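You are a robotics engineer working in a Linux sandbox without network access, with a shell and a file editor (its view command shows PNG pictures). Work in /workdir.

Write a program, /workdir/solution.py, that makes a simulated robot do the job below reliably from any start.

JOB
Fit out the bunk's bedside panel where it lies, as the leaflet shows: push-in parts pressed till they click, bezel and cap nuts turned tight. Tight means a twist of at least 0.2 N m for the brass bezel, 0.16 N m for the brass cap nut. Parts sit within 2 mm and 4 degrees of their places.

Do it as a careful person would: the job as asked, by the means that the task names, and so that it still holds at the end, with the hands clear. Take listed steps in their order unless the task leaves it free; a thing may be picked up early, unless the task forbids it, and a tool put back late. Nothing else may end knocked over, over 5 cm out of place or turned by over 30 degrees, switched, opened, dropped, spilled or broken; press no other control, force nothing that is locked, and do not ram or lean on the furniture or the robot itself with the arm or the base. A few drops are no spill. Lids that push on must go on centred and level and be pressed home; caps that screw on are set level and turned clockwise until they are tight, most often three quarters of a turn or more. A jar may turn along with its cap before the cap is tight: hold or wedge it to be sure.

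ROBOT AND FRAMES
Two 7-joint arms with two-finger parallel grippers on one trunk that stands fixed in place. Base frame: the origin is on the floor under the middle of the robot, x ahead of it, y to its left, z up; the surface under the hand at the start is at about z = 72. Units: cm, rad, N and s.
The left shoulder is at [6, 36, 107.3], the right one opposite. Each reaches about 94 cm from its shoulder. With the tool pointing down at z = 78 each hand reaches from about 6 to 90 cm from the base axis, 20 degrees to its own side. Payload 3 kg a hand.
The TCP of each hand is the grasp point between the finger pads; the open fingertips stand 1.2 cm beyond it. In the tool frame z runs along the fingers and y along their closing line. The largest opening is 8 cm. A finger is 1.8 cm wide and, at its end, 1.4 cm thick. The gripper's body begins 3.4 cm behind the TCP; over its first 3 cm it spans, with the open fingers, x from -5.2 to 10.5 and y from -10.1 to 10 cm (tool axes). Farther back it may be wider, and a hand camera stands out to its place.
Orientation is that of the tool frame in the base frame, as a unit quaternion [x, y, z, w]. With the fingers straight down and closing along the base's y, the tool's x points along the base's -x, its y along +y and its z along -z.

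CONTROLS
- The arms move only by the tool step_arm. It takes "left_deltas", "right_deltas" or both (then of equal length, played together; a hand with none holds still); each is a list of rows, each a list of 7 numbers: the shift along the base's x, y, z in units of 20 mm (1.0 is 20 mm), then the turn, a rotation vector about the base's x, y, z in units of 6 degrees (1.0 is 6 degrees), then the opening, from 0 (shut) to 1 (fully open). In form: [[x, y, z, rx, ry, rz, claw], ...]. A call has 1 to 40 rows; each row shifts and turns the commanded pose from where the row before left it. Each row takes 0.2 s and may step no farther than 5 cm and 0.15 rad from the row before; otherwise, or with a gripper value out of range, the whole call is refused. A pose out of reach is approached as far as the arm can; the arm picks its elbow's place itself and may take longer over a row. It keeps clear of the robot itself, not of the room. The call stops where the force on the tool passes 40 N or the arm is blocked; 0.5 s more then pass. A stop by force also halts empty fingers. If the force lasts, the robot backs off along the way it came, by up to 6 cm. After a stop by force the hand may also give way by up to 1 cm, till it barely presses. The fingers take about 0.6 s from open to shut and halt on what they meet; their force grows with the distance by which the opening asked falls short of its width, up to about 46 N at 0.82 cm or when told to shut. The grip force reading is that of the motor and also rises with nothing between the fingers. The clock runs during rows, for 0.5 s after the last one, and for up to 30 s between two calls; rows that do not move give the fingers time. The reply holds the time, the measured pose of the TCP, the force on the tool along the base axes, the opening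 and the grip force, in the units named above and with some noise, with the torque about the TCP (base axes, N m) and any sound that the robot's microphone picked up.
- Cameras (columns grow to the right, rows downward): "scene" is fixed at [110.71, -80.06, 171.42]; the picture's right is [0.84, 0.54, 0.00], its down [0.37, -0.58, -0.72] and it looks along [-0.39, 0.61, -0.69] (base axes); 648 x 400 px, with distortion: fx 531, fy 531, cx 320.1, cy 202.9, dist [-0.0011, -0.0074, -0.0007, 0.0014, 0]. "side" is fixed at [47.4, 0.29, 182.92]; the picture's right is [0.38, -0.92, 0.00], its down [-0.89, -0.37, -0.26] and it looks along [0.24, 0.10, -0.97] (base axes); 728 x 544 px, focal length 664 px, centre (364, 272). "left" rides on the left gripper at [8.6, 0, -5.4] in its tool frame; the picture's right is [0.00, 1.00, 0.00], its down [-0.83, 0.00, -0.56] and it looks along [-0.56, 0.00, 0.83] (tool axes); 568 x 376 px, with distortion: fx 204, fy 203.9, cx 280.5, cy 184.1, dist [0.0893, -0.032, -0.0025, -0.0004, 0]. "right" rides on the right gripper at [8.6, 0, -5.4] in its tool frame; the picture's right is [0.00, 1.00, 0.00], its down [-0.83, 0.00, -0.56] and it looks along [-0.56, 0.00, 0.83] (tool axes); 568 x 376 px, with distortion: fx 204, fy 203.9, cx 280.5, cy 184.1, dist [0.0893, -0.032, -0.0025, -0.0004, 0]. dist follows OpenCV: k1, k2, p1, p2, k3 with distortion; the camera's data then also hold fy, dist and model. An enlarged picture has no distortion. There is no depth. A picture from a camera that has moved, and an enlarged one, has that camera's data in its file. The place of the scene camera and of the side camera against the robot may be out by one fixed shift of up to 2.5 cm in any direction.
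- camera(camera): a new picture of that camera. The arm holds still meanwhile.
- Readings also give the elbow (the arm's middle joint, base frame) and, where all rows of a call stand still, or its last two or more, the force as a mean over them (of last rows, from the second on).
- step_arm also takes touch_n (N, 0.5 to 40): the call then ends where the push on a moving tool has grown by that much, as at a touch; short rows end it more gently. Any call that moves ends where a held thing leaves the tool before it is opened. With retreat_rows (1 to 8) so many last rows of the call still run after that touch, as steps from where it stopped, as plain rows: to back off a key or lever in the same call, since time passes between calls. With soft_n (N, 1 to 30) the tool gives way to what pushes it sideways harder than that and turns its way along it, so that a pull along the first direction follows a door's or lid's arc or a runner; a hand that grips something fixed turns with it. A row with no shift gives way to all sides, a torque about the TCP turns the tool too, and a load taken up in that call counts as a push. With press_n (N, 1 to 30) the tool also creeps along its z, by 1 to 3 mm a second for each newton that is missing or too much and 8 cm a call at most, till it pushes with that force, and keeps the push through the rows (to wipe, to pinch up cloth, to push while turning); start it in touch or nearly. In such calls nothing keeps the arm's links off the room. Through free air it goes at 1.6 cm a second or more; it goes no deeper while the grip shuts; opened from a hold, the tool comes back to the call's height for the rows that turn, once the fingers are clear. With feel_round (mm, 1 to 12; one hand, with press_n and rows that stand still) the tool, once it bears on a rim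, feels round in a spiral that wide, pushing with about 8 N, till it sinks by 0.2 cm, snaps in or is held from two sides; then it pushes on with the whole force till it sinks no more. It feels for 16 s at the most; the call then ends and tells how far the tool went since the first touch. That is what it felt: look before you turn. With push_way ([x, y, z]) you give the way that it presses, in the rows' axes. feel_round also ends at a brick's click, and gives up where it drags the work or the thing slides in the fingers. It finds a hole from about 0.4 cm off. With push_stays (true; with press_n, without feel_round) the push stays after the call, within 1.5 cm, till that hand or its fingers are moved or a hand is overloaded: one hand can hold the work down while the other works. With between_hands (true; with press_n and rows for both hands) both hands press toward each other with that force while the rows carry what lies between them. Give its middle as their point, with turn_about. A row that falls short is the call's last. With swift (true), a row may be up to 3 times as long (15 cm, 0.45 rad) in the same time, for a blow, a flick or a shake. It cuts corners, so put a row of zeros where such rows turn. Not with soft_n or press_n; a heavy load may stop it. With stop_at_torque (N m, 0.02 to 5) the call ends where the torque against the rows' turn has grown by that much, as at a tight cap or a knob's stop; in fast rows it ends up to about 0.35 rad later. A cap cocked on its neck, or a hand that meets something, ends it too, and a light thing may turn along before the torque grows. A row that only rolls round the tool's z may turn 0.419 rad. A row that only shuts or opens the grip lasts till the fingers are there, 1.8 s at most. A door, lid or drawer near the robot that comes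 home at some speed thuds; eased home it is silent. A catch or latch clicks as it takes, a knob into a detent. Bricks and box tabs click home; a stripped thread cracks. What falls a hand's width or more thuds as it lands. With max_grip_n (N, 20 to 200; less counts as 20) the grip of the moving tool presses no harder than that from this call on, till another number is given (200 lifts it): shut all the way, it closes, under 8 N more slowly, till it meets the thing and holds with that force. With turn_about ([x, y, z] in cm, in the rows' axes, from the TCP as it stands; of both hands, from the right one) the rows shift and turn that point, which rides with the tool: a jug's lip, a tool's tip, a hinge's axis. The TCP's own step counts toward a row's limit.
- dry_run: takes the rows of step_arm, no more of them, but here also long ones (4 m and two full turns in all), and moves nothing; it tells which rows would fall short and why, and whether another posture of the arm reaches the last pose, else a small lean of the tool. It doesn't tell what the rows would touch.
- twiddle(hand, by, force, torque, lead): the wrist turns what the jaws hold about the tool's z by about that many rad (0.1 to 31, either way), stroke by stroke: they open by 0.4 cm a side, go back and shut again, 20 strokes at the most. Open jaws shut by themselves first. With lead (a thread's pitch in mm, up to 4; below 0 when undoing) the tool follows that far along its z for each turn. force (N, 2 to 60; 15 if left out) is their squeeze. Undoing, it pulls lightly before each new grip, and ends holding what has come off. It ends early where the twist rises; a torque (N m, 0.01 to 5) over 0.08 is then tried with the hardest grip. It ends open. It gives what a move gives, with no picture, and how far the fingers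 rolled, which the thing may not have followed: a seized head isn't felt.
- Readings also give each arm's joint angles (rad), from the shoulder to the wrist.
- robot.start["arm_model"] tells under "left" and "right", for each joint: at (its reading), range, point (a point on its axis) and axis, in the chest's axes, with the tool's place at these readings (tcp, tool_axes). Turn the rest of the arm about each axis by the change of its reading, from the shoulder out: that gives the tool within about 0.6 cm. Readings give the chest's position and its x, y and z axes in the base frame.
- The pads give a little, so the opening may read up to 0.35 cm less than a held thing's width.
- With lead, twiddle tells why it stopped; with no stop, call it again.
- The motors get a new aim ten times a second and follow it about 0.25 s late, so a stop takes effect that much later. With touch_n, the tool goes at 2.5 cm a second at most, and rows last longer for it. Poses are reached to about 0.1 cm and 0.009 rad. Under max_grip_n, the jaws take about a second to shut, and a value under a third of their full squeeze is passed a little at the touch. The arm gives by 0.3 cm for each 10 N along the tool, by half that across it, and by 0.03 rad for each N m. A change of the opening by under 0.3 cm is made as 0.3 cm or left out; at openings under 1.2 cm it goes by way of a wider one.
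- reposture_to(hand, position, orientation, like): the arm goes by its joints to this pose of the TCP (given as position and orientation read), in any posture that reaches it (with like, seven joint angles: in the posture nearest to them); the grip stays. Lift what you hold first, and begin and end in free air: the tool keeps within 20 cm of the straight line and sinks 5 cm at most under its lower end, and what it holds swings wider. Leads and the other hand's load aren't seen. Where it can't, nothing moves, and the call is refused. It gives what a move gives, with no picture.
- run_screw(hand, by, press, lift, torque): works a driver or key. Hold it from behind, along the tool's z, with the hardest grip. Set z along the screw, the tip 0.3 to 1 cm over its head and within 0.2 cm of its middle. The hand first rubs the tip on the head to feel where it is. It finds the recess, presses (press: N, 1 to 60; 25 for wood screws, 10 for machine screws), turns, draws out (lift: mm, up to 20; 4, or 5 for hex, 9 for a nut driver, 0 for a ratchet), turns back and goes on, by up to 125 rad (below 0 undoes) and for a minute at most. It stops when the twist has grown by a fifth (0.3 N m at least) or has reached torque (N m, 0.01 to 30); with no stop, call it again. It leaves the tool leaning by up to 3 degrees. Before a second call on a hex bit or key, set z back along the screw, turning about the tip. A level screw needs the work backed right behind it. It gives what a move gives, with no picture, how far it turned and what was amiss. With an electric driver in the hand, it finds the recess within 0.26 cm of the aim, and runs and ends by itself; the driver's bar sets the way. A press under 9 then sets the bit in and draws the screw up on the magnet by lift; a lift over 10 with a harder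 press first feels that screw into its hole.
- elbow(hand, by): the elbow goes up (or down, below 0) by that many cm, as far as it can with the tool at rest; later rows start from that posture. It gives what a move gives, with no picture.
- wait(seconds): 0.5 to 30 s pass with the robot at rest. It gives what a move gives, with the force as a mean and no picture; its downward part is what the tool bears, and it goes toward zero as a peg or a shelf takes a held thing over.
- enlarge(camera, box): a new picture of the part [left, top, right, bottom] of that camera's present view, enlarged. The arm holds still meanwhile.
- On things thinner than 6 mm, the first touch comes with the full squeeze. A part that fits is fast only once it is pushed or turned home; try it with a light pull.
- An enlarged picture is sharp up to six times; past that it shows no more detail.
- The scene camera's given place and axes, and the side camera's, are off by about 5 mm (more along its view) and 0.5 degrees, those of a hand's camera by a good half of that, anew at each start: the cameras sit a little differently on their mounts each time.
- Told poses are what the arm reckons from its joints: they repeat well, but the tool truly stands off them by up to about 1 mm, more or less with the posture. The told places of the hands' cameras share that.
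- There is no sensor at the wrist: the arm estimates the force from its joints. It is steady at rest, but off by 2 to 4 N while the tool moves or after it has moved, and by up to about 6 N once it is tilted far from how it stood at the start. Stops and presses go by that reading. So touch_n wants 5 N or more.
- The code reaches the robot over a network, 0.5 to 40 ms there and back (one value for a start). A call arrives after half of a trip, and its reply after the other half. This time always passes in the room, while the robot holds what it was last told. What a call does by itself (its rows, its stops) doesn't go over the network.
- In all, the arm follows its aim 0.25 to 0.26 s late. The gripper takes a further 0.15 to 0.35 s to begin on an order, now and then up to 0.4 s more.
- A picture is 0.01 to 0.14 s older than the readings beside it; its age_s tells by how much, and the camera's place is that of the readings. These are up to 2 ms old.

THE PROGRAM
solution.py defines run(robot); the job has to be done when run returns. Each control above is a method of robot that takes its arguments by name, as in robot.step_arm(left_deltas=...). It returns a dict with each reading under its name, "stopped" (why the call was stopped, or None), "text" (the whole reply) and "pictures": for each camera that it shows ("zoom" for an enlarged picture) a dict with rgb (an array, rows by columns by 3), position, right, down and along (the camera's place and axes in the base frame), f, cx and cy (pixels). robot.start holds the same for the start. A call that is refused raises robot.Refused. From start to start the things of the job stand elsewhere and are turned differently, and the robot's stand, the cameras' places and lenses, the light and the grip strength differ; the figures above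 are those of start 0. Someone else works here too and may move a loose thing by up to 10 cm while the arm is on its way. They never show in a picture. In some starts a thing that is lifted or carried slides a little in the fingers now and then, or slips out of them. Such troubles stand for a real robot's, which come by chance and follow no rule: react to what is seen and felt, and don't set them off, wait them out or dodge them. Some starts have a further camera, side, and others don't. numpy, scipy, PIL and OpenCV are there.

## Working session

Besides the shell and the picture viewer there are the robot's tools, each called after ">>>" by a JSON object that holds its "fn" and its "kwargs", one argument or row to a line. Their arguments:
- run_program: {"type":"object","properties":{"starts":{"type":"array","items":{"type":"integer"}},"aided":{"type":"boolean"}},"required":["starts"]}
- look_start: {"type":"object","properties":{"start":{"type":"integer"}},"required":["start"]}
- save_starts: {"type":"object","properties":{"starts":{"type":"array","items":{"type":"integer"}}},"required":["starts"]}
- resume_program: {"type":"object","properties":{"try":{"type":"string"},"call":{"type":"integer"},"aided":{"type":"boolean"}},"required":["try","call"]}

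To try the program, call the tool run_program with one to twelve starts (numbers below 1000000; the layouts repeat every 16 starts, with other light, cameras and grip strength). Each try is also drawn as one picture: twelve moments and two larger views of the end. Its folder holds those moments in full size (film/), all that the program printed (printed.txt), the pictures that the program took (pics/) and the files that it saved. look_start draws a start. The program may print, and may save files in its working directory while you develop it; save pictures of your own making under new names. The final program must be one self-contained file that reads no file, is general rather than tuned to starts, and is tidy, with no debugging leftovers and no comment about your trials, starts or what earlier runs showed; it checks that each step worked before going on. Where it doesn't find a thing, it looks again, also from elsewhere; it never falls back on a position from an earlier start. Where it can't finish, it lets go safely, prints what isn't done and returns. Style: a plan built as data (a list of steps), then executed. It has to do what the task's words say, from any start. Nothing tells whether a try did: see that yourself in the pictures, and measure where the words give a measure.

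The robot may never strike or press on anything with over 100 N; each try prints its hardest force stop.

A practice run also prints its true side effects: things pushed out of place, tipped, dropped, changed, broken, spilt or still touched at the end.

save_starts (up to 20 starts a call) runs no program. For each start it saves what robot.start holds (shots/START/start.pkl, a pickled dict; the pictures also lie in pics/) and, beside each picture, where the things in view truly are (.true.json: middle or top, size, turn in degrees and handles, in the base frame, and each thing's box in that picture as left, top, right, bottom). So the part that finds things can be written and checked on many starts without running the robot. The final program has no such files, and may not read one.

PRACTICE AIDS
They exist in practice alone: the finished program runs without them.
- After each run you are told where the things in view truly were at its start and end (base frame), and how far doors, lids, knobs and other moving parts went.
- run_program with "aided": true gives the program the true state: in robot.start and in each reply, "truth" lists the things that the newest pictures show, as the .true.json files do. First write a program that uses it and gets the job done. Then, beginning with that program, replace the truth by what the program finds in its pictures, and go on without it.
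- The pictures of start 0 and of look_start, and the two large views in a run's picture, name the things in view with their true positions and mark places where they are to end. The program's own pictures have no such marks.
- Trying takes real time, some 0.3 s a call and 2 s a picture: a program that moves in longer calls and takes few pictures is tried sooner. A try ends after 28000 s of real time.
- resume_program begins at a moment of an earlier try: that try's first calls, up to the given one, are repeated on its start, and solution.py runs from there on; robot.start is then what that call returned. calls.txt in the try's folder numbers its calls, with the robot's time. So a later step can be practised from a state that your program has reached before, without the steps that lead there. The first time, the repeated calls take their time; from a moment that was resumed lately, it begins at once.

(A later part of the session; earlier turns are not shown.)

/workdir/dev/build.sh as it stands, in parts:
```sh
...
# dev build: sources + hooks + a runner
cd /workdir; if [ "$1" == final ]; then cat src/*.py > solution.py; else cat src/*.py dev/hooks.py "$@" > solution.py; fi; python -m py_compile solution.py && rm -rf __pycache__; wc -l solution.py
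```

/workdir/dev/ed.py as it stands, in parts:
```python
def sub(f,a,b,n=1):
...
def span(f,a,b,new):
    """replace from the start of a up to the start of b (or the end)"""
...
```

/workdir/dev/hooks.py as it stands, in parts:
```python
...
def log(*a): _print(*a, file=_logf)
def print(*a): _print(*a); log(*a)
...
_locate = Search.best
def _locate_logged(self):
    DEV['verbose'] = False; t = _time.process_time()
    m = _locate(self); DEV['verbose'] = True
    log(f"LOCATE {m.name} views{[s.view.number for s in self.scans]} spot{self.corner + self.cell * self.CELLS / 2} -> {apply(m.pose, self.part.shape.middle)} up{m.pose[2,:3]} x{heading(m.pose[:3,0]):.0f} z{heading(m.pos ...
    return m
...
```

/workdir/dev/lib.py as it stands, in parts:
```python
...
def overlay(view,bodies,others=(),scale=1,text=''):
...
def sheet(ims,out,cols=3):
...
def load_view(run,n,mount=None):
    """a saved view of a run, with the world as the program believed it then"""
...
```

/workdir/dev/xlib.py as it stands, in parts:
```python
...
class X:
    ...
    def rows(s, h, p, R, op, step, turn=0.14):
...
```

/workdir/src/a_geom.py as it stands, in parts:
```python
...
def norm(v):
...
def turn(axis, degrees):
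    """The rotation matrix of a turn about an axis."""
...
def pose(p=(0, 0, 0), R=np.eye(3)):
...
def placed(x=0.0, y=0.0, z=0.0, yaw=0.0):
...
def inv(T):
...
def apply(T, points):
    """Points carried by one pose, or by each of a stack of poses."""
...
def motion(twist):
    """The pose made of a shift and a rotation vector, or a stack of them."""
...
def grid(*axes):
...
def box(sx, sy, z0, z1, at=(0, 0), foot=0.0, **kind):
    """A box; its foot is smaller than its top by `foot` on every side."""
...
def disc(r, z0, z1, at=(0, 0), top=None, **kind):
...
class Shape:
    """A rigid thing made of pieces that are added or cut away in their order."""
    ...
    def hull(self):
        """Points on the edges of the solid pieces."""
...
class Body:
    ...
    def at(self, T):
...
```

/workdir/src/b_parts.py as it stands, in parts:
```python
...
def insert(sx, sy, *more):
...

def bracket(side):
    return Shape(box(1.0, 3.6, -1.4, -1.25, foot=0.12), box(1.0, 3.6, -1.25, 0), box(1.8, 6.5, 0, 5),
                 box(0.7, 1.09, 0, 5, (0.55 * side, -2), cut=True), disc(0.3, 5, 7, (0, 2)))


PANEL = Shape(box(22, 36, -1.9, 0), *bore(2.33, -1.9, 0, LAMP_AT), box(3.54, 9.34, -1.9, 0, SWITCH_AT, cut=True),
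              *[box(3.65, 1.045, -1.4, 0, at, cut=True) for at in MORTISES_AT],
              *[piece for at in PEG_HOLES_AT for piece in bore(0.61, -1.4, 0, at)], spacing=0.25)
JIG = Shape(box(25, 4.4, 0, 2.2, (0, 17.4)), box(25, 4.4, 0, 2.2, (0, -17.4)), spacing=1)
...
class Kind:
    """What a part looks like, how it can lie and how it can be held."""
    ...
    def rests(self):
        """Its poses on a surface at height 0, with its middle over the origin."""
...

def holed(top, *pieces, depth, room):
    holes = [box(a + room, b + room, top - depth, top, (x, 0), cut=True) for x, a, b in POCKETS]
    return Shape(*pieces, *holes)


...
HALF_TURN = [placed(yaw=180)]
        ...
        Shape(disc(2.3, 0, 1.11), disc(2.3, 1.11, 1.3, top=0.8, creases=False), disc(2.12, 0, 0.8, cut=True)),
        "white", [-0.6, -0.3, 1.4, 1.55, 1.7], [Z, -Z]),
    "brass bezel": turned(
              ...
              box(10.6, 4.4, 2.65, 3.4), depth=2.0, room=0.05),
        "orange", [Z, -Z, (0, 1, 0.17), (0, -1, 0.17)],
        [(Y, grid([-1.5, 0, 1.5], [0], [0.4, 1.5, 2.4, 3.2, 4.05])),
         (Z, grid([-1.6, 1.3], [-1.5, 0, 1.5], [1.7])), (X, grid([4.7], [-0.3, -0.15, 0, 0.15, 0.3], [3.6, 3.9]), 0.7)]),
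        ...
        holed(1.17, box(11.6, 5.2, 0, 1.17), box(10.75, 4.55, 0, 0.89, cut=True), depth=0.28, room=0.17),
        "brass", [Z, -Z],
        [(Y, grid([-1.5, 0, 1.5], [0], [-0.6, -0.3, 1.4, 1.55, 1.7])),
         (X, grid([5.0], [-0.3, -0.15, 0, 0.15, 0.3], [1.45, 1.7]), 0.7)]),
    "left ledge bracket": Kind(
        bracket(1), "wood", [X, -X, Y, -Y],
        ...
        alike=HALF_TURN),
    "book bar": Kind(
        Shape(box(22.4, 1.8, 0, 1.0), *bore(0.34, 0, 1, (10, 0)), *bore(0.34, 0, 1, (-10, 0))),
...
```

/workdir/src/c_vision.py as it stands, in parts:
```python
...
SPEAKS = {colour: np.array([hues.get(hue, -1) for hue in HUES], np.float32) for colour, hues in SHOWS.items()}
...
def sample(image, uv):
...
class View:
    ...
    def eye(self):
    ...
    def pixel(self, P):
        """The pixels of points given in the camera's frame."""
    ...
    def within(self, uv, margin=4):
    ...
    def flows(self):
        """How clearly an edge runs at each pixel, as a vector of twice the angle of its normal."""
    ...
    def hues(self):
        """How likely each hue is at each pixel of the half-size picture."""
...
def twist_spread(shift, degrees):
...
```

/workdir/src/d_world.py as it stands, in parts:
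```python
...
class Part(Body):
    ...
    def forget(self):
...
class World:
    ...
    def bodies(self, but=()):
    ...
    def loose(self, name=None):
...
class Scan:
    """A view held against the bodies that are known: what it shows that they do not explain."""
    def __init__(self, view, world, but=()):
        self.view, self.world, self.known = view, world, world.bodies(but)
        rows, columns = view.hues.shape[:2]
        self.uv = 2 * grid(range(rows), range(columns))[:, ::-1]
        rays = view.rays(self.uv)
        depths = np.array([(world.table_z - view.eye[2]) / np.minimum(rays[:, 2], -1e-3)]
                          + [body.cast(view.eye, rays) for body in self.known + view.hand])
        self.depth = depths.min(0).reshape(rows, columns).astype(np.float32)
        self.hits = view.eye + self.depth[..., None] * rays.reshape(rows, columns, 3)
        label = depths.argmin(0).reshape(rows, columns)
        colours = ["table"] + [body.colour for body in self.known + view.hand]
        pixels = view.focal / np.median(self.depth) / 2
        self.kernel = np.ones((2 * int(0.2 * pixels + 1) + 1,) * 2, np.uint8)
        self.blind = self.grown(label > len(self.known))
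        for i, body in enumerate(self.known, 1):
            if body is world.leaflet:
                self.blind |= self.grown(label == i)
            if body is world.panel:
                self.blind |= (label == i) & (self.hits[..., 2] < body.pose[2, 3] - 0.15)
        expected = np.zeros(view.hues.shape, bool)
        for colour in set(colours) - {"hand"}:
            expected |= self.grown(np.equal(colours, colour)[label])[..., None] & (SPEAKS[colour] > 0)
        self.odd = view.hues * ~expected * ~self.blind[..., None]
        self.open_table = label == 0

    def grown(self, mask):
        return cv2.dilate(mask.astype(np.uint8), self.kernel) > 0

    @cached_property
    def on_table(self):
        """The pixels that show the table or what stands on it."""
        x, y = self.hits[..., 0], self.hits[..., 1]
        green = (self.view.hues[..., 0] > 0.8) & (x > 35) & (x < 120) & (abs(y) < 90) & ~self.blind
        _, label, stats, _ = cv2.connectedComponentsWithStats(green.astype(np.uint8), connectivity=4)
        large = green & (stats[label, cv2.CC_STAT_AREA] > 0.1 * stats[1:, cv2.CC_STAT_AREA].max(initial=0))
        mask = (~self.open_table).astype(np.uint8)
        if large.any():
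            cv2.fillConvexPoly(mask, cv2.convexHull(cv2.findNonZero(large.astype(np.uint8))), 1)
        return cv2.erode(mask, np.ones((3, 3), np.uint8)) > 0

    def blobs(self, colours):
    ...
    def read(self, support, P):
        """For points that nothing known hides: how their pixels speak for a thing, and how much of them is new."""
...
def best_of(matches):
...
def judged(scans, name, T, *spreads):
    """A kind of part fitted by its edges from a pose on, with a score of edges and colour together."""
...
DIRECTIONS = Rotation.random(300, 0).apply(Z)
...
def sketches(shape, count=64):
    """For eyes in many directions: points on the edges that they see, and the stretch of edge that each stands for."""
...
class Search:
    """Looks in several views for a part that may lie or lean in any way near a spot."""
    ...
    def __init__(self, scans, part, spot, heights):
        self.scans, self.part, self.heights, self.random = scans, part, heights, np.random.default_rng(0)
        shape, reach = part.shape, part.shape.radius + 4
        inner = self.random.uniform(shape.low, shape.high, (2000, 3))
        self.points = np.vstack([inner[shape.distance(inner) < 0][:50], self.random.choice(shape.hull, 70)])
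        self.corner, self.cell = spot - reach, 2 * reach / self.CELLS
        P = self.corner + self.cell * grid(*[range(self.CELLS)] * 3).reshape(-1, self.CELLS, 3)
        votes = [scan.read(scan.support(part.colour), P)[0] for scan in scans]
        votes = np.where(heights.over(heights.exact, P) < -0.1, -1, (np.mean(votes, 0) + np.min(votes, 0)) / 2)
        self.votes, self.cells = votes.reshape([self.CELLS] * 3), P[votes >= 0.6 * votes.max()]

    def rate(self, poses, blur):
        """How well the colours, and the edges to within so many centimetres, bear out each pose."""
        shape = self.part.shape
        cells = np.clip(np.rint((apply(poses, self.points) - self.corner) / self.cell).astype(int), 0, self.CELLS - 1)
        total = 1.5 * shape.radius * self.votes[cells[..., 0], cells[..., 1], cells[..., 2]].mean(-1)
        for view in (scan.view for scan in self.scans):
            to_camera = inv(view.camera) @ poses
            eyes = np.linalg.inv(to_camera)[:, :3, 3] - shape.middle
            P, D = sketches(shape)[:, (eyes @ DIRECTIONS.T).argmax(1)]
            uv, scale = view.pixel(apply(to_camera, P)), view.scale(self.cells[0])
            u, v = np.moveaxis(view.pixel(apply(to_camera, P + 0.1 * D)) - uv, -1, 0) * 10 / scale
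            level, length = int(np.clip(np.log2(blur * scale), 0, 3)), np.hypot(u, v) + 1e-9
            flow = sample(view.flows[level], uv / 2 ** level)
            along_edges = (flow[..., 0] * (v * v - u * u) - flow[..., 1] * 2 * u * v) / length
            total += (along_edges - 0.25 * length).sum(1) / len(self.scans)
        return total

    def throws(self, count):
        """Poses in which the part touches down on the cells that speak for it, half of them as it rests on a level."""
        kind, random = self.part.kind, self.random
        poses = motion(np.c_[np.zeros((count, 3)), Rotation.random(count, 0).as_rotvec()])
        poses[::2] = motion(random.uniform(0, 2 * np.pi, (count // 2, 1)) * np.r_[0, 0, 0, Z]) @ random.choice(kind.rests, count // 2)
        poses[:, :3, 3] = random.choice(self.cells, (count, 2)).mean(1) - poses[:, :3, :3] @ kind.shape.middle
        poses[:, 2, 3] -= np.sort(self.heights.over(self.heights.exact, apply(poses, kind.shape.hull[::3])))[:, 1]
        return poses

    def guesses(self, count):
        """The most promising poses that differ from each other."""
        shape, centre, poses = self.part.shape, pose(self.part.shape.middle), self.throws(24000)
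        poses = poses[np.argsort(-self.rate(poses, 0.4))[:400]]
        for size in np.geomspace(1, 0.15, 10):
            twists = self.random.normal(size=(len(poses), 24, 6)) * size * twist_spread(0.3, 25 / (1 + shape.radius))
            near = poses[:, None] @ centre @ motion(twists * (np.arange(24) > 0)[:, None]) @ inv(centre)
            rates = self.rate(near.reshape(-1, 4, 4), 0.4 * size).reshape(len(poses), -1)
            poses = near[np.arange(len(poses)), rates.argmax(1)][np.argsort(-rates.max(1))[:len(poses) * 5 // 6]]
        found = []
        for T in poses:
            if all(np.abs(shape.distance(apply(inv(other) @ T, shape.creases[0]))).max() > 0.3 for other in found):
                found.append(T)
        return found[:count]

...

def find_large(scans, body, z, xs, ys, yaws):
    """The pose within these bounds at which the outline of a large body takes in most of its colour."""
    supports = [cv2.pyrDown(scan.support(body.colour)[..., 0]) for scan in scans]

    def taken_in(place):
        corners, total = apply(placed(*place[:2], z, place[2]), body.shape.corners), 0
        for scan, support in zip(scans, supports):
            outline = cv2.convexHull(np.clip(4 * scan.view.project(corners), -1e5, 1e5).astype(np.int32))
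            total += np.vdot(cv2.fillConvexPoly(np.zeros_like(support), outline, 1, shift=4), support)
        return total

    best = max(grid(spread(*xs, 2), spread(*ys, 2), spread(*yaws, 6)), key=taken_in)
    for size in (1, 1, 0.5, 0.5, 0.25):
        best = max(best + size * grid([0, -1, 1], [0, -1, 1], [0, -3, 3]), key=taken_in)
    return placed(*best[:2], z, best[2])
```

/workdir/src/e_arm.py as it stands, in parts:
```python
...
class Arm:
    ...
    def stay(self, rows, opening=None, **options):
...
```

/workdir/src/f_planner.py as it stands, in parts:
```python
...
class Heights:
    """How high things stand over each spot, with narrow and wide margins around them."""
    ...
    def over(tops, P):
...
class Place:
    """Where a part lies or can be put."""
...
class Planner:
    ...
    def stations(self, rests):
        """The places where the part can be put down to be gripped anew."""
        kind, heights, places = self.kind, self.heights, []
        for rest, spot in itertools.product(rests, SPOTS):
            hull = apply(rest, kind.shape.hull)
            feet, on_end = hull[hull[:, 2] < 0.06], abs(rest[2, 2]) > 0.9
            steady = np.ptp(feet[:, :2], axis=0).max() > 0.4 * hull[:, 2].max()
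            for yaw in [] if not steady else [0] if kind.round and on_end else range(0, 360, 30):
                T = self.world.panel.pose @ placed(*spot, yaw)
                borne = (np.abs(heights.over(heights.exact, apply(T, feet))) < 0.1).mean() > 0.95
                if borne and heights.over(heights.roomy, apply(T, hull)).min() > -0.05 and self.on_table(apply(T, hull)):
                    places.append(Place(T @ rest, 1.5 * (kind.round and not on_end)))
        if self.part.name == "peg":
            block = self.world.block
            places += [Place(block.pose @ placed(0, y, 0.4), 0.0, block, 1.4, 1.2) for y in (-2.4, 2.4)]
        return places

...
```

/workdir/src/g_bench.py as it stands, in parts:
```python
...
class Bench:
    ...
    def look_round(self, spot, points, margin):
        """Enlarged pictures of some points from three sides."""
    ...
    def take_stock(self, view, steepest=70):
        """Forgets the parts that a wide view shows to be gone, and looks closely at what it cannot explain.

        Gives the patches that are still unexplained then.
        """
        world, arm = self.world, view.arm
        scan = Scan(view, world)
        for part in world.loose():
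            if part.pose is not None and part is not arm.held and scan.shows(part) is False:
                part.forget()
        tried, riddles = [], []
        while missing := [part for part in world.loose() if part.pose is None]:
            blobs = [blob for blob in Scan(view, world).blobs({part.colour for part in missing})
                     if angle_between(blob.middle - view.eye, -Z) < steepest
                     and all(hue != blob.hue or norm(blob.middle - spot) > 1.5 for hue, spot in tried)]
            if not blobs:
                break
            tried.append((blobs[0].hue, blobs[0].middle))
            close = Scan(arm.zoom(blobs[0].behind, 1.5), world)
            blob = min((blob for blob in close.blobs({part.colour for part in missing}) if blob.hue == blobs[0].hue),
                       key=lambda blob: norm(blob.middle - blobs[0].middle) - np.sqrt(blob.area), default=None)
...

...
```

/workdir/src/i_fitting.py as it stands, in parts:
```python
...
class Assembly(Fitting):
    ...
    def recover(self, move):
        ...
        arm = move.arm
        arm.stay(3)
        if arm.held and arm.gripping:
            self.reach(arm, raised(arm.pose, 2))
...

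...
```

View /tmp/a.png

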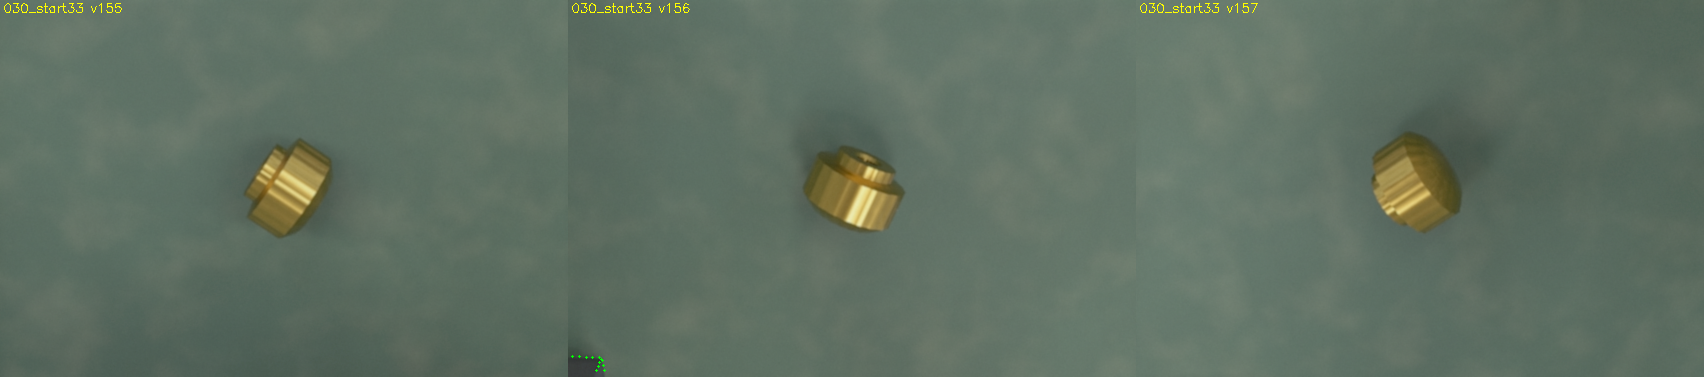

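```bash
cd /workdir; python dev/slides.py 023 025 030 | cut -c1-230; cd dev; cat > /tmp/t.py <<'E'
import sys; sys.path.insert(0,'/workdir/dev')
from t_loc import *
vs=[load_view('030_start33',n) for n in (155,156,157)]; w=vs[-1][1]; views=[v for v,_ in vs]; scans=[Scan(v,w) for v in views]
p=[p for p in w.loose('brass cap nut') if p.pose is None][0]; ims=[]
best=best_of(judged(scans,p.name,placed(69.95,-23.7,72,yaw)@p.kind.rests[2],0.15,6,0.15,6) for yaw in range(0,360,30))
print(best.score,best.quality,best.cover,best.pose[2,:3],apply(best.pose,p.shape.middle))
S=Search(scans,p,np.array([69.95,-23.7,73.2]),Heights(w)); G=S.guesses(6)
for b in (.4,.06): print(S.rate(np.array([best.pose,*G]),b))
sheet([overlay(v,[p.at(T)],w.bodies(),2)[150:600,300:850] for T in (best.pose,G[0]) for v in views],'/tmp/a.png',3)
E
python /tmp/t.py
```

```text
start1 m0 panel v008 d0.2,-0.1 r-0 q0.91
start11 m23 peg v153 d0.3,-0.0 r2 q0.45; m25 peg v162 d0.3,-0.2 r-3 q0.53; m25 peg v164 d0.2,-0.0 r3 q0.53
start12 m0 panel v008 d0.1,0.0 r0 q0.94; m0 panel v012 d0.2,-0.1 r0 q0.92; m22 book bar v148 d0.7,-0.0 r-0 q0.87
start14 m0 panel v008 d0.3,0.1 r-0 q0.94; m23 ge board v155 d-0.2,-0.5 r-2 q0.81
start2 m0 panel v008 d0.3,0.0 r-0 q0.92; m0 panel v012 d0.3,-0.1 r0 q0.95
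start3 
start4 
start5 
start6 
start7 
start8 m0 panel v008 d0.0,-0.1 r0 q0.94; m13 ch cover v111 d-0.1,0.6 r-0 q0.84; m18  bracket v134 d0.0,0.6 r-1 q0.9
start9 m0 panel v008 d0.3,0.0 r-0 q0.93; m0 panel v012 d0.2,0.1 r-0 q0.9; m8 r insert v092 d-0.0,0.6 r-1 q0.64
start16 m0 panel v008 d-0.3,0.0 r-0 q0.92; m0 panel v012 d-0.3,-0.0 r-0 q0.94; m8 g insert v079 d0.2,0.2 r2 q0.91
start17 m0 panel v008 d0.3,-0.1 r0 q0.9; m23 book bar v154 d-0.1,0.1 r5 q0.82
start19 m0 panel v008 d0.1,0.0 r0 q0.94; m0 panel v012 d0.1,-0.0 r-0 q0.93; m1 ng frame v063 d0.1,0.4 r-1 q0.87; m18  bracket v137 d0.0,0.0 r-0 q0.29
start21 m0 panel v008 d-0.0,-0.1 r0 q0.93; m0 panel v012 d0.0,-0.0 r-0 q0.93; m17 book bar v126 d-0.0,-0.0 r-0 q0.31; m19 ge board v137 d-0.2,-0.4 r-3 q0.81; m20 ge board v145 d-0.2,-0.4 r-2 q0.82; m21 ge board v153 d-0.2,-0.4 r4 
start25 m0 panel v008 d-0.1,-0.1 r0 q0.92; m0 eg block v067 d-0.5,0.0 r-0 q0.64; m3 r insert v080 d-0.1,0.2 r6 q0.86; m6 g insert v090 d0.2,0.2 r-1 q0.85
start26 
start29 m0 panel v008 d0.3,-0.0 r0 q0.93; m0 panel v012 d0.4,-0.1 r-0 q0.92; m13 p module v110 d-0.0,0.5 r0 q0.87
start31 
start19 m0 panel v008 d0.1,0.0 r-0 q0.94; m0 panel v012 d0.1,-0.0 r-0 q0.93
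start21 m0 panel v008 d0.0,-0.0 r-0 q0.94; m0 panel v012 d0.0,-0.0 r-0 q0.92
start25 m0 panel v008 d-0.0,0.0 r-0 q0.92; m0 panel v012 d0.1,-0.1 r-0 q0.94; m21 ss bezel v122 d0.0,0.1 r0 q0.2; m21 ss bezel v123 d0.0,-0.0 r0 q0.19; m24 ss bezel v136 d-0.0,0.0 r0 q0.2; m24 ss bezel v137 d-0.0,0.0 r0 q0.21
start26 
start29 m0 panel v008 d0.3,-0.0 r0 q0.93; m0 panel v012 d0.4,-0.1 r-0 q0.91
start33 m0 panel v008 d0.0,-0.2 r0 q0.78; m0 panel v012 d-0.0,-0.1 r-0 q0.93
start42 
start45 
12.018693574325333 0.7887725852756876 0.8378409274847616 [0.995 0.007 0.102] [ 69.972 -23.637  73.202]
[1.745 7.761 7.123 7.729 7.903 7.187]
[5.537 3.058 2.871 2.824 2.797 2.723]
```

View /tmp/a.png

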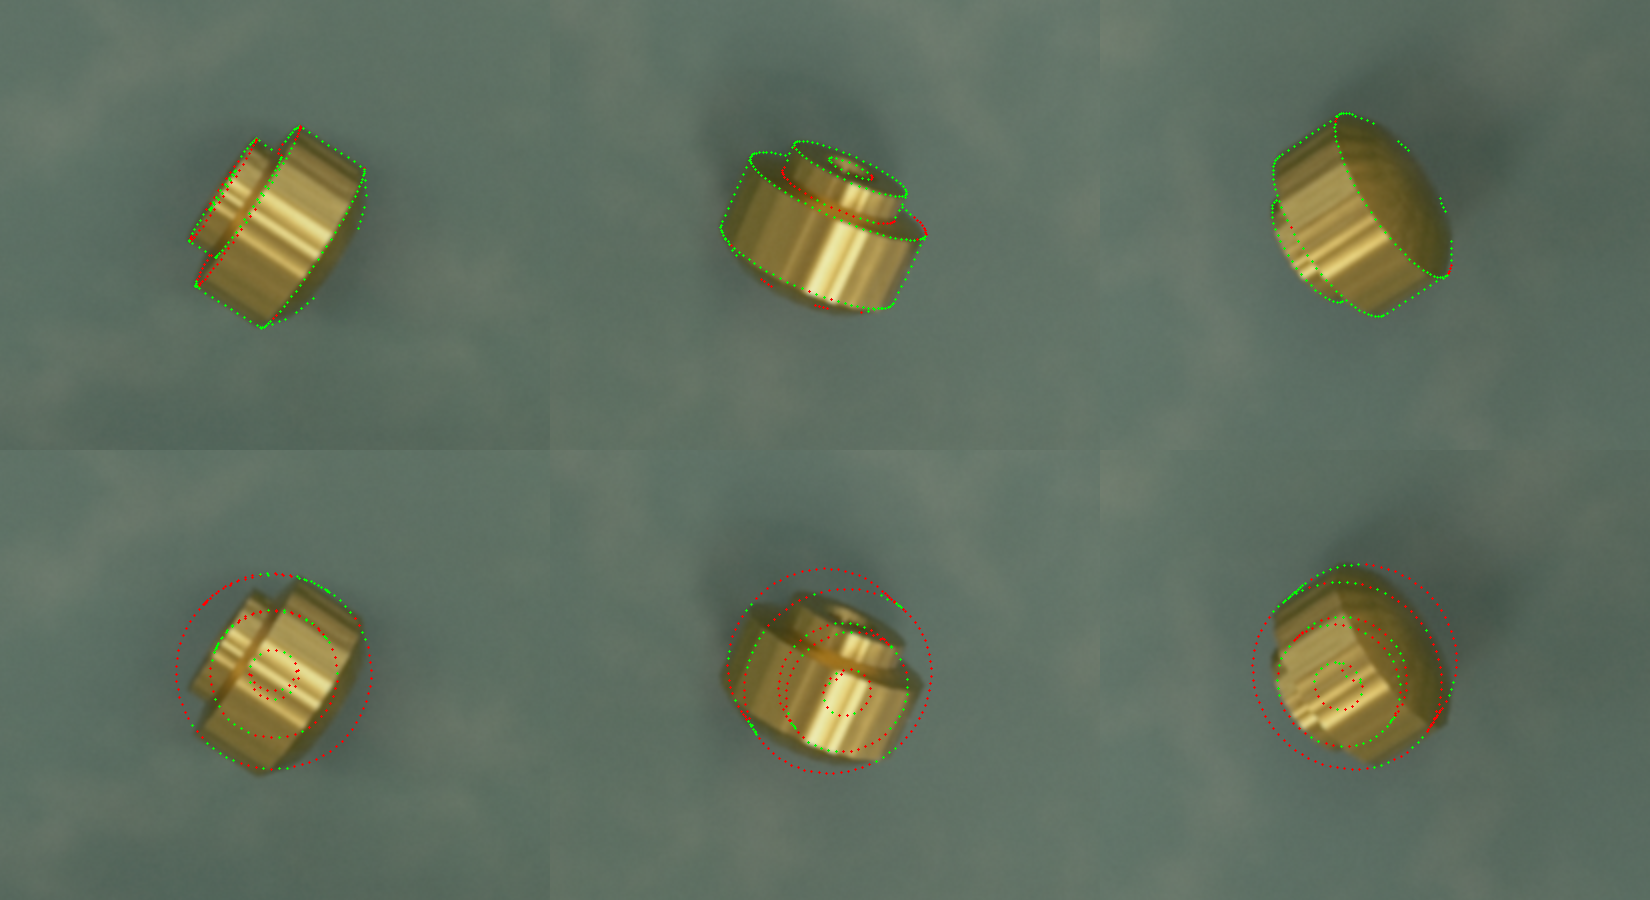

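```bash
cd /workdir/dev; python - <<'E'
from ed import *
span('d_world.py','    def rate(self, poses, blur):','def find_large','''    def rate(self, poses, blur):
        """How well the colours, and the edges to within so many centimetres, bear out each pose."""
        shape = self.part.shape
        cells = np.clip(np.rint((apply(poses, self.points) - self.corner) / self.cell).astype(int), 0, self.CELLS - 1)
        total = 1.5 * shape.radius * self.votes[cells[..., 0], cells[..., 1], cells[..., 2]].mean(-1)
        for view in (scan.view for scan in self.scans):
            to_camera = inv(view.camera) @ poses
            eyes = np.linalg.inv(to_camera)[:, :3, 3] - shape.middle
            P, D = sketches(shape)[:, (eyes @ DIRECTIONS.T).argmax(1)]
            uv, scale = view.pixel(apply(to_camera, P)), view.scale(self.spot)
            u, v = np.moveaxis(view.pixel(apply(to_camera, P + 0.1 * D)) - uv, -1, 0)
            level = int(np.clip(np.log2(blur * scale), 0, 3))
            flow = sample(view.flows[level], uv / 2 ** level)
            along_edges = (flow[..., 0] * (v * v - u * u) - flow[..., 1] * 2 * u * v) / (u * u + v * v + 1e-12)
            lengths = np.minimum(10 * np.hypot(u, v) / scale, norm(D))
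            total += ((along_edges * view.within(uv) - 0.25) * lengths).sum(1) / len(self.scans)
        return total

    def throws(self, count):
        """Poses in which the part touches down on the cells that speak for it, half of them as it rests on a level."""
        kind, random = self.part.kind, self.random
        poses = motion(np.c_[np.zeros((count, 3)), Rotation.random(count, 0).as_rotvec()])
        spins = motion(random.uniform(0, 2 * np.pi, (count // 2, 1)) * np.r_[0, 0, 0, Z])
        poses[::2] = spins @ random.choice(kind.rests, count // 2)
        poses[:, :3, 3] = random.choice(self.cells, (count, 2)).mean(1) - poses[:, :3, :3] @ kind.shape.middle
        poses[:, 2, 3] -= np.sort(self.heights.over(self.heights.exact, apply(poses, kind.shape.hull[::3])))[:, 1]
        return poses

    def refined(self, poses, blur):
        """The best pose that comes of the best of these by ever smaller random steps."""
        shape, centre = self.part.shape, pose(self.part.shape.middle)
        poses = poses[np.argsort(-self.rate(poses, blur))[:60]]
        for size in np.geomspace(1, 0.2, 10):
            twists = self.random.normal(size=(len(poses), 24, 6)) * size * twist_spread(blur, 25 / (1 + shape.radius))
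            near = poses[:, None] @ centre @ motion(twists * (np.arange(24) > 0)[:, None]) @ inv(centre)
            rates = self.rate(near.reshape(-1, 4, 4), blur * size).reshape(len(poses), -1)
            poses = near[np.arange(len(poses)), rates.argmax(1)][np.argsort(-rates.max(1))[:len(poses) * 7 // 8]]
        return poses[0]

    def best(self, *hints):
        """The best match, after a search with each side of the part up."""
        part, poses = self.part, self.throws(24000)
        sides, blur = (poses[:, 2, :3] @ np.c_[np.eye(3), -np.eye(3)]).argmax(1), min(0.1 * part.shape.radius, 0.4)
        guesses = [self.refined(poses[sides == side], blur) for side in range(6)]
        best = best_of(judged(self.scans, part.name, T, 0.1, 3, 0.1, 3) for T in [*hints, *guesses])
        middle = pose(part.shape.middle)
        turns = [middle @ pose(R=turn(axis, 180)) @ inv(middle) for axis in (X, Y, Z)] + part.kind.mistakes
        return best_of([best, *(judged(self.scans, part.name, best.pose @ T, 0.1, 2, 0.1, 2) for T in turns)])


''')
sub('d_world.py','''        self.scans, self.part, self.heights, self.random = scans, part, heights, np.random.default_rng(0)
        shape, reach = part.shape, part.shape.radius + 4
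''','''        self.scans, self.part, self.spot, self.heights = scans, part, spot, heights
        shape, reach, self.random = part.shape, part.shape.radius + 4, np.random.default_rng(0)
''')
sub('d_world.py','''        self.votes, self.cells = votes.reshape([self.CELLS] * 3), P[votes >= 0.6 * votes.max()]
''','''        self.votes, self.cells = votes.reshape([self.CELLS] * 3), P[votes >= votes.max() - 0.4 * abs(votes.max())]
''')
# stray edges on the panel
sub('d_world.py','''        for i, body in enumerate(self.known, 1):
            if body is world.leaflet:
                self.blind |= self.grown(label == i)
            if body is world.panel:
                self.blind |= (label == i) & (self.hits[..., 2] < body.pose[2, 3] - 0.15)
        expected = np.zeros(view.hues.shape, bool)
        for colour in set(colours) - {"hand"}:
            expected |= self.grown(np.equal(colours, colour)[label])[..., None] & (SPEAKS[colour] > 0)
        self.odd = view.hues * ~expected * ~self.blind[..., None]
        self.open_table = label == 0

''','''        expected = np.zeros(view.hues.shape, bool)
        for colour in set(colours) - {"hand"}:
            expected |= self.grown(np.equal(colours, colour)[label])[..., None] & (SPEAKS[colour] > 0)
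        for i, body in enumerate(self.known, 1):
            if body is world.leaflet:
                self.blind |= self.grown(label == i)
            if body is world.panel:
                walls = (label == i) & (self.hits[..., 2] < body.pose[2, 3] - 0.15)
                self.blind |= walls
                expected[self.stray_edges(~self.grown(self.grown(walls | (label != i))))] = False
        self.odd = view.hues * ~expected * ~self.blind[..., None]
        self.open_table = label == 0

    def stray_edges(self, plain):
        """The patches between edges that show on a plain surface: something lies there, though of the same colour."""
        edges = self.grown(plain & (norm(self.view.flows[1]) > 0.5)).astype(np.uint8)
        for outline in cv2.findContours(edges, cv2.RETR_EXTERNAL, cv2.CHAIN_APPROX_SIMPLE)[0]:
            cv2.fillConvexPoly(edges, cv2.convexHull(outline), 1)
        return plain & (edges > 0)

''')
sub('g_bench.py','''        part.forget()
        scans = [Scan(view, self.world) for view in self.look_round(spot, spot[None], part.shape.radius + 3)]
        match = Search(scans, part, spot, Heights(self.world)).best()
''','''        views, hints = self.look_round(spot, spot[None], part.shape.radius + 3), [part.pose] * (part.pose is not None)
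        part.forget()
        match = Search([Scan(view, self.world) for view in views], part, spot, Heights(self.world)).best(*hints)
''')
sub('i_fitting.py','''        arm.stay(3)
        if arm.held and arm.gripping:''','''        arm.stay(10)  # fingers that have lost their part take that long to shut
        if arm.held and arm.gripping:''')
# more ways to stand parts
sub('b_parts.py','''"white", [-0.6, -0.3, 1.4, 1.55, 1.7], [Z, -Z]),''','''"white", [-0.6, -0.3, 0.55, 1.4, 1.55, 1.7], [Z, -Z, X]),''')
sub('b_parts.py','''"orange", [Z, -Z, (0, 1, 0.17), (0, -1, 0.17)],
        [(Y, grid([-1.5, 0, 1.5], [0], [0.4, 1.5, 2.4, 3.2, 4.05])),''','''"orange", [Z, -Z, (0, 1, 0.17), (0, -1, 0.17), (1, 0, 0.245), (-1, 0, 0.245)],
        [(Y, grid([-3.5, -1.5, 0, 1.5, 3.5], [0], [0.4, 1.5, 2.4, 3.2, 4.05])),''')
sub('b_parts.py','''        "brass", [Z, -Z],
        [(Y, grid([-1.5, 0, 1.5], [0], [-0.6, -0.3, 1.4, 1.55, 1.7])),''','''        "brass", [Z, -Z, X, -X],
        [(Y, grid([-3.5, -1.5, 0, 1.5, 3.5], [0], [-0.6, -0.3, 1.4, 1.55, 1.7])),''')
span('b_parts.py','    "left ledge bracket": Kind(','    "book bar": Kind(','''    "left ledge bracket": bracket(1),
    "right ledge bracket": bracket(-1),
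    "ledge board": Kind(
        Shape(box(19.3, 1.0, 0, 5.0), spacing=0.25), "wood", [Z, Y, X],
        [(Y, grid([-7, -2.5, 0, 2.5, 7], [0], [2.5, 3.5, 4.3])), (Z, grid([-7, 0, 7], [-1.15, -0.9, 0.9, 1.15], [2.5]))],
        alike=HALF_TURN),
''')
span('b_parts.py','def bracket(side):','PANEL = Shape','')
sub('b_parts.py','def holed(top','''def bracket(side):
    shape = Shape(box(1.0, 3.6, -1.4, -1.25, foot=0.12), box(1.0, 3.6, -1.25, 0), box(1.8, 6.5, 0, 5),
                  box(0.7, 1.09, 0, 5, (0.55 * side, -2), cut=True), disc(0.3, 5, 7, (0, 2)))
    pinches = [(X, grid([0], [-0.4, 0.4], [2.5, 3.8, 4.5])), (Y, grid([-0.85, 0, 0.85], [0], [2.5, 3.8, 4.5]))]
    return Kind(shape, "wood", [Z, X, -X, Y, -Y], pinches)


def holed(top''')
sub('f_planner.py','''            steady = np.ptp(feet[:, :2], axis=0).max() > 0.4 * hull[:, 2].max()
            for yaw in [] if not steady else [0] if kind.round and on_end else range(0, 360, 30):
''','''            footing = np.ptp(feet[:, :2], axis=0).max() / hull[:, 2].max()
            for yaw in [] if footing < 0.2 else [0] if kind.round and on_end else range(0, 360, 30):
''')
sub('f_planner.py','places.append(Place(T @ rest, 1.5 * (kind.round and not on_end)))','places.append(Place(T @ rest, 1.5 * (kind.round and not on_end) + 3 * (footing < 0.48)))')
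s=open('hooks.py').read().replace('def _locate_logged(self):','def _locate_logged(self, *h):').replace('m = _locate(self);','m = _locate(self, *h);').replace('{self.corner + self.cell * self.CELLS / 2}','{self.spot}'); open('hooks.py','w').write(s)
E
cat > t_loc3.py <<'E'
from lib import *
import re
# replay every LOCATE of some runs
for run in sys.argv[1:]:
    run,_,pick=run.partition(':'); rows=re.findall(r"LOCATE (.*) views(\[.*?\]) spot\[(.*?)\] -> (.*) \S+s",open(f'/workdir/runs/{run}/log.txt').read())
    for i in map(int,pick.split(',')) if pick else range(len(rows)):
        name,ns,spot,old=rows[i]; vs=[load_view(run,n) for n in eval(ns)]; w=vs[-1][1]; spot=np.array(spot.split(),float)
        p=min(w.loose(name),key=lambda p:-1 if p.pose is None else norm(p.middle-spot)); p.pose=None
        t=time.time(); m=Search([Scan(v,w) for v,_ in vs],p,spot,Heights(w)).best()
        print(run[2:],name[-9:],np.round(apply(m.pose,p.shape.middle),1),np.round(m.pose[2,:3],1),f'score{m.score:.0f} c{m.cover:.2f} q{m.quality:.2f} {time.time()-t:.0f}s | was',re.search('score.*',old)[0],flush=True)
E
(python t_loc3.py 030_start33:0,1 030_start26 030_start21 030_start42 030_start45 030_start25:0,1,2 > /tmp/r1.txt 2>&1 & python t_loc3.py 029_start4 029_start8 029_start0:0,1 029_start7:0 029_start11:0,1,2 > /tmp/r2.txt 2>&1; wait); cat /tmp/r1.txt /tmp/r2.txt | sed 's/  */ /g'
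```

```text
0_start33 peg [83.4 -6.8 72.9] [ 1. -0. 0.1] score21 c0.76 q0.74 13s | was score20.2 cover0.76 q0.74
0_start33 peg [84.4 -6.5 72.9] [ 0.5 -0.8 0.1] score20 c0.76 q0.71 11s | was score21.2 cover0.76 q0.71
0_start26 mmer knob [ 73.4 -39.8 73. ] [-0. 0. 1.] score11 c0.72 q0.84 9s | was score11.3 cover0.71 q0.84
0_start26 book bar [56.5 -5.7 72.5] [-0. -0. 1.] score101 c0.82 q0.91 10s | was score-11.0 cover-0.12 q0.16
0_start26 book bar [56. -9.2 72.6] [-0. -0. 1.] score99 c0.80 q0.90 10s | was score-8.7 cover-0.47 q0.22
0_start26 peg [ 76.2 -33.3 74. ] [0.5 0.8 0.4] score22 c0.82 q0.84 11s | was score21.8 cover0.82 q0.84
0_start21 book bar [ 56.4 -12.3 72.5] [-0. -0.1 1. ] score99 c0.82 q0.89 11s | was score-10.3 cover-0.10 q0.15
0_start42 book bar [56.7 -6. 72.6] [-0. 0. 1.] score103 c0.82 q0.93 11s | was score-17.5 cover-0.47 q0.13
0_start45 er insert [ 82.3 -40.8 72.9] [ 1. -0. -0.] score27 c0.90 q0.88 11s | was score26.5 cover0.90 q0.88
0_start45 er insert [ 65.3 -19.1 76.3] [ 1. -0. 0.] score19 c0.40 q0.86 11s | was score18.7 cover0.40 q0.86
0_start25 er insert [ 67.5 -20.3 76.6] [ 0. -1. 0.] score15 c0.73 q0.69 11s | was score15.2 cover0.73 q0.69
0_start25 opal lens [91.8 24.6 72.6] [ 0. -0. 1.] score34 c0.88 q0.76 9s | was score33.7 cover0.88 q0.76
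0_start25 ass bezel [68.9 13.9 74.5] [-0. -0.4 0.9] score49 c0.74 q0.89 10s | was score49.1 cover0.73 q0.89
9_start4 ing frame [ 79. -25.2 75.6] [ 0. -0. 1.] score118 c0.96 q0.81 12s | was score118.6 cover0.96 q0.82
9_start4 light can [69.7 29.7 74.8] [ 0.2 -1. 0.2] score32 c0.67 q0.57 11s | was score31.7 cover0.66 q0.57
9_start4 ng insert [ 64.6 -15.8 73.1] [ 1. -0. 0.] score20 c0.97 q0.78 11s | was score19.8 cover0.97 q0.78
9_start4 er insert [ 55.7 -33.9 73.3] [ 1. -0. -0.] score19 c0.55 q0.81 10s | was score19.2 cover0.55 q0.81
9_start4 mp module [66.5 22.3 76.7] [-0. -0.1 -1. ] score21 c0.63 q0.55 10s | was score20.9 cover0.62 q0.55
9_start4 tch cover [75.4 -6.2 77. ] [0. 0.6 0.8] score107 c0.89 q0.83 13s | was score108.0 cover0.90 q0.83
9_start8 peg [ 80.9 -15. 76.1] [ 1. -0. 0.1] score22 c0.85 q0.81 13s | was score22.1 cover0.84 q0.80
9_start8 ng insert [61.5 -2.6 76.1] [ 1. 0. -0.] score18 c0.76 q0.78 11s | was score18.0 cover0.77 q0.78
9_start8 er insert [ 84.8 -30. 73.2] [ 1. -0. -0.] score22 c0.60 q0.86 10s | was score21.6 cover0.60 q0.86
9_start8 mp module [65. 32.4 73.4] [-0. 0. -1.] score29 c0.74 q0.72 9s | was score29.3 cover0.74 q0.73
9_start8 tch cover [ 76.4 -18.4 75.2] [-0.4 -0.1 0.9] score97 c0.86 q0.79 12s | was score97.5 cover0.86 q0.79
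9_start0 ing frame [73. -9.4 76.9] [ 0. -0. 1.] score118 c0.95 q0.79 11s | was score117.5 cover0.95 q0.79
9_start0 light can [73.7 28.5 75.8] [-0. -0. 1.] score25 c0.12 q0.67 9s | was score25.1 cover0.13 q0.67
9_start7 ing frame [ 67. -23.2 75. ] [-0.2 1. 0.2] score109 c0.96 q0.85 8s | was score108.7 cover0.96 q0.84
9_start11 ing frame [ 71.6 -18.6 76.9] [-0. 0. 1.] score119 c0.94 q0.84 8s | was score118.8 cover0.94 q0.84
9_start11 er insert [ 63.2 -28.4 73.4] [-0. 1. 0.] score19 c0.88 q0.86 8s | was score19.4 cover0.88 q0.86
9_start11 ng insert [ 58.6 -32.7 73.2] [ 1. -0. 0.] score23 c0.96 q0.90 8s | was score21.5 cover0.96 q0.85
```

```bash
cd /workdir && ls && wc -l src/*.py && ls dev && cat dev/build.sh
```

```text
dev
pics
runs
shots
solution.py
src
start0
   272 src/a_geom.py
   147 src/b_parts.py
    41 src/b_plan.py
   260 src/c_vision.py
   346 src/d_world.py
   172 src/e_arm.py
   372 src/f_planner.py
   199 src/g_bench.py
   168 src/h_hands.py
   304 src/i_fitting.py
  2281 total
a_geom.py
build.sh
cal0.pkl
d1.py
d2.py
dev_starts.py
dev_starts2.py
dimfit.py
e1.py
e2.py
e3.py
e4.py
ed.py
ev.sh
g_fix.py
g_fix2.py
g_hand.py
g_lay.py
g_panel.py
g_panel2.py
g_panel3.py
g_panel4.py
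g_parts.py
g_parts2.py
g_parts3.py
g_parts4.py
g_parts5.py
gfit.py
hooks.py
kin.py
lg.sh
lib.py
mont.py
r_all.py
r_chaos.py
r_survey.py
r_tmp.py
r_x1.py
r_x2.py
seg.sh
show.py
slides.py
t_cal.py
t_case.py
t_col.py
t_col2.py
t_far.py
t_find.py
t_hue.py
t_insp.py
t_leaf.py
t_loc.py
t_loc2.py
t_loc3.py
t_peg.py
t_plan.py
t_post.py
t_rack.py
t_rests.py
t_x.py
tr.sh
xlib.py
#!/bin/bash
# dev build: sources + hooks + a runner
cd /workdir; if [ "$1" == final ]; then cat src/*.py > solution.py; else cat src/*.py dev/hooks.py "$@" > solution.py; fi; python -m py_compile solution.py && rm -rf __pycache__; wc -l solution.py
```

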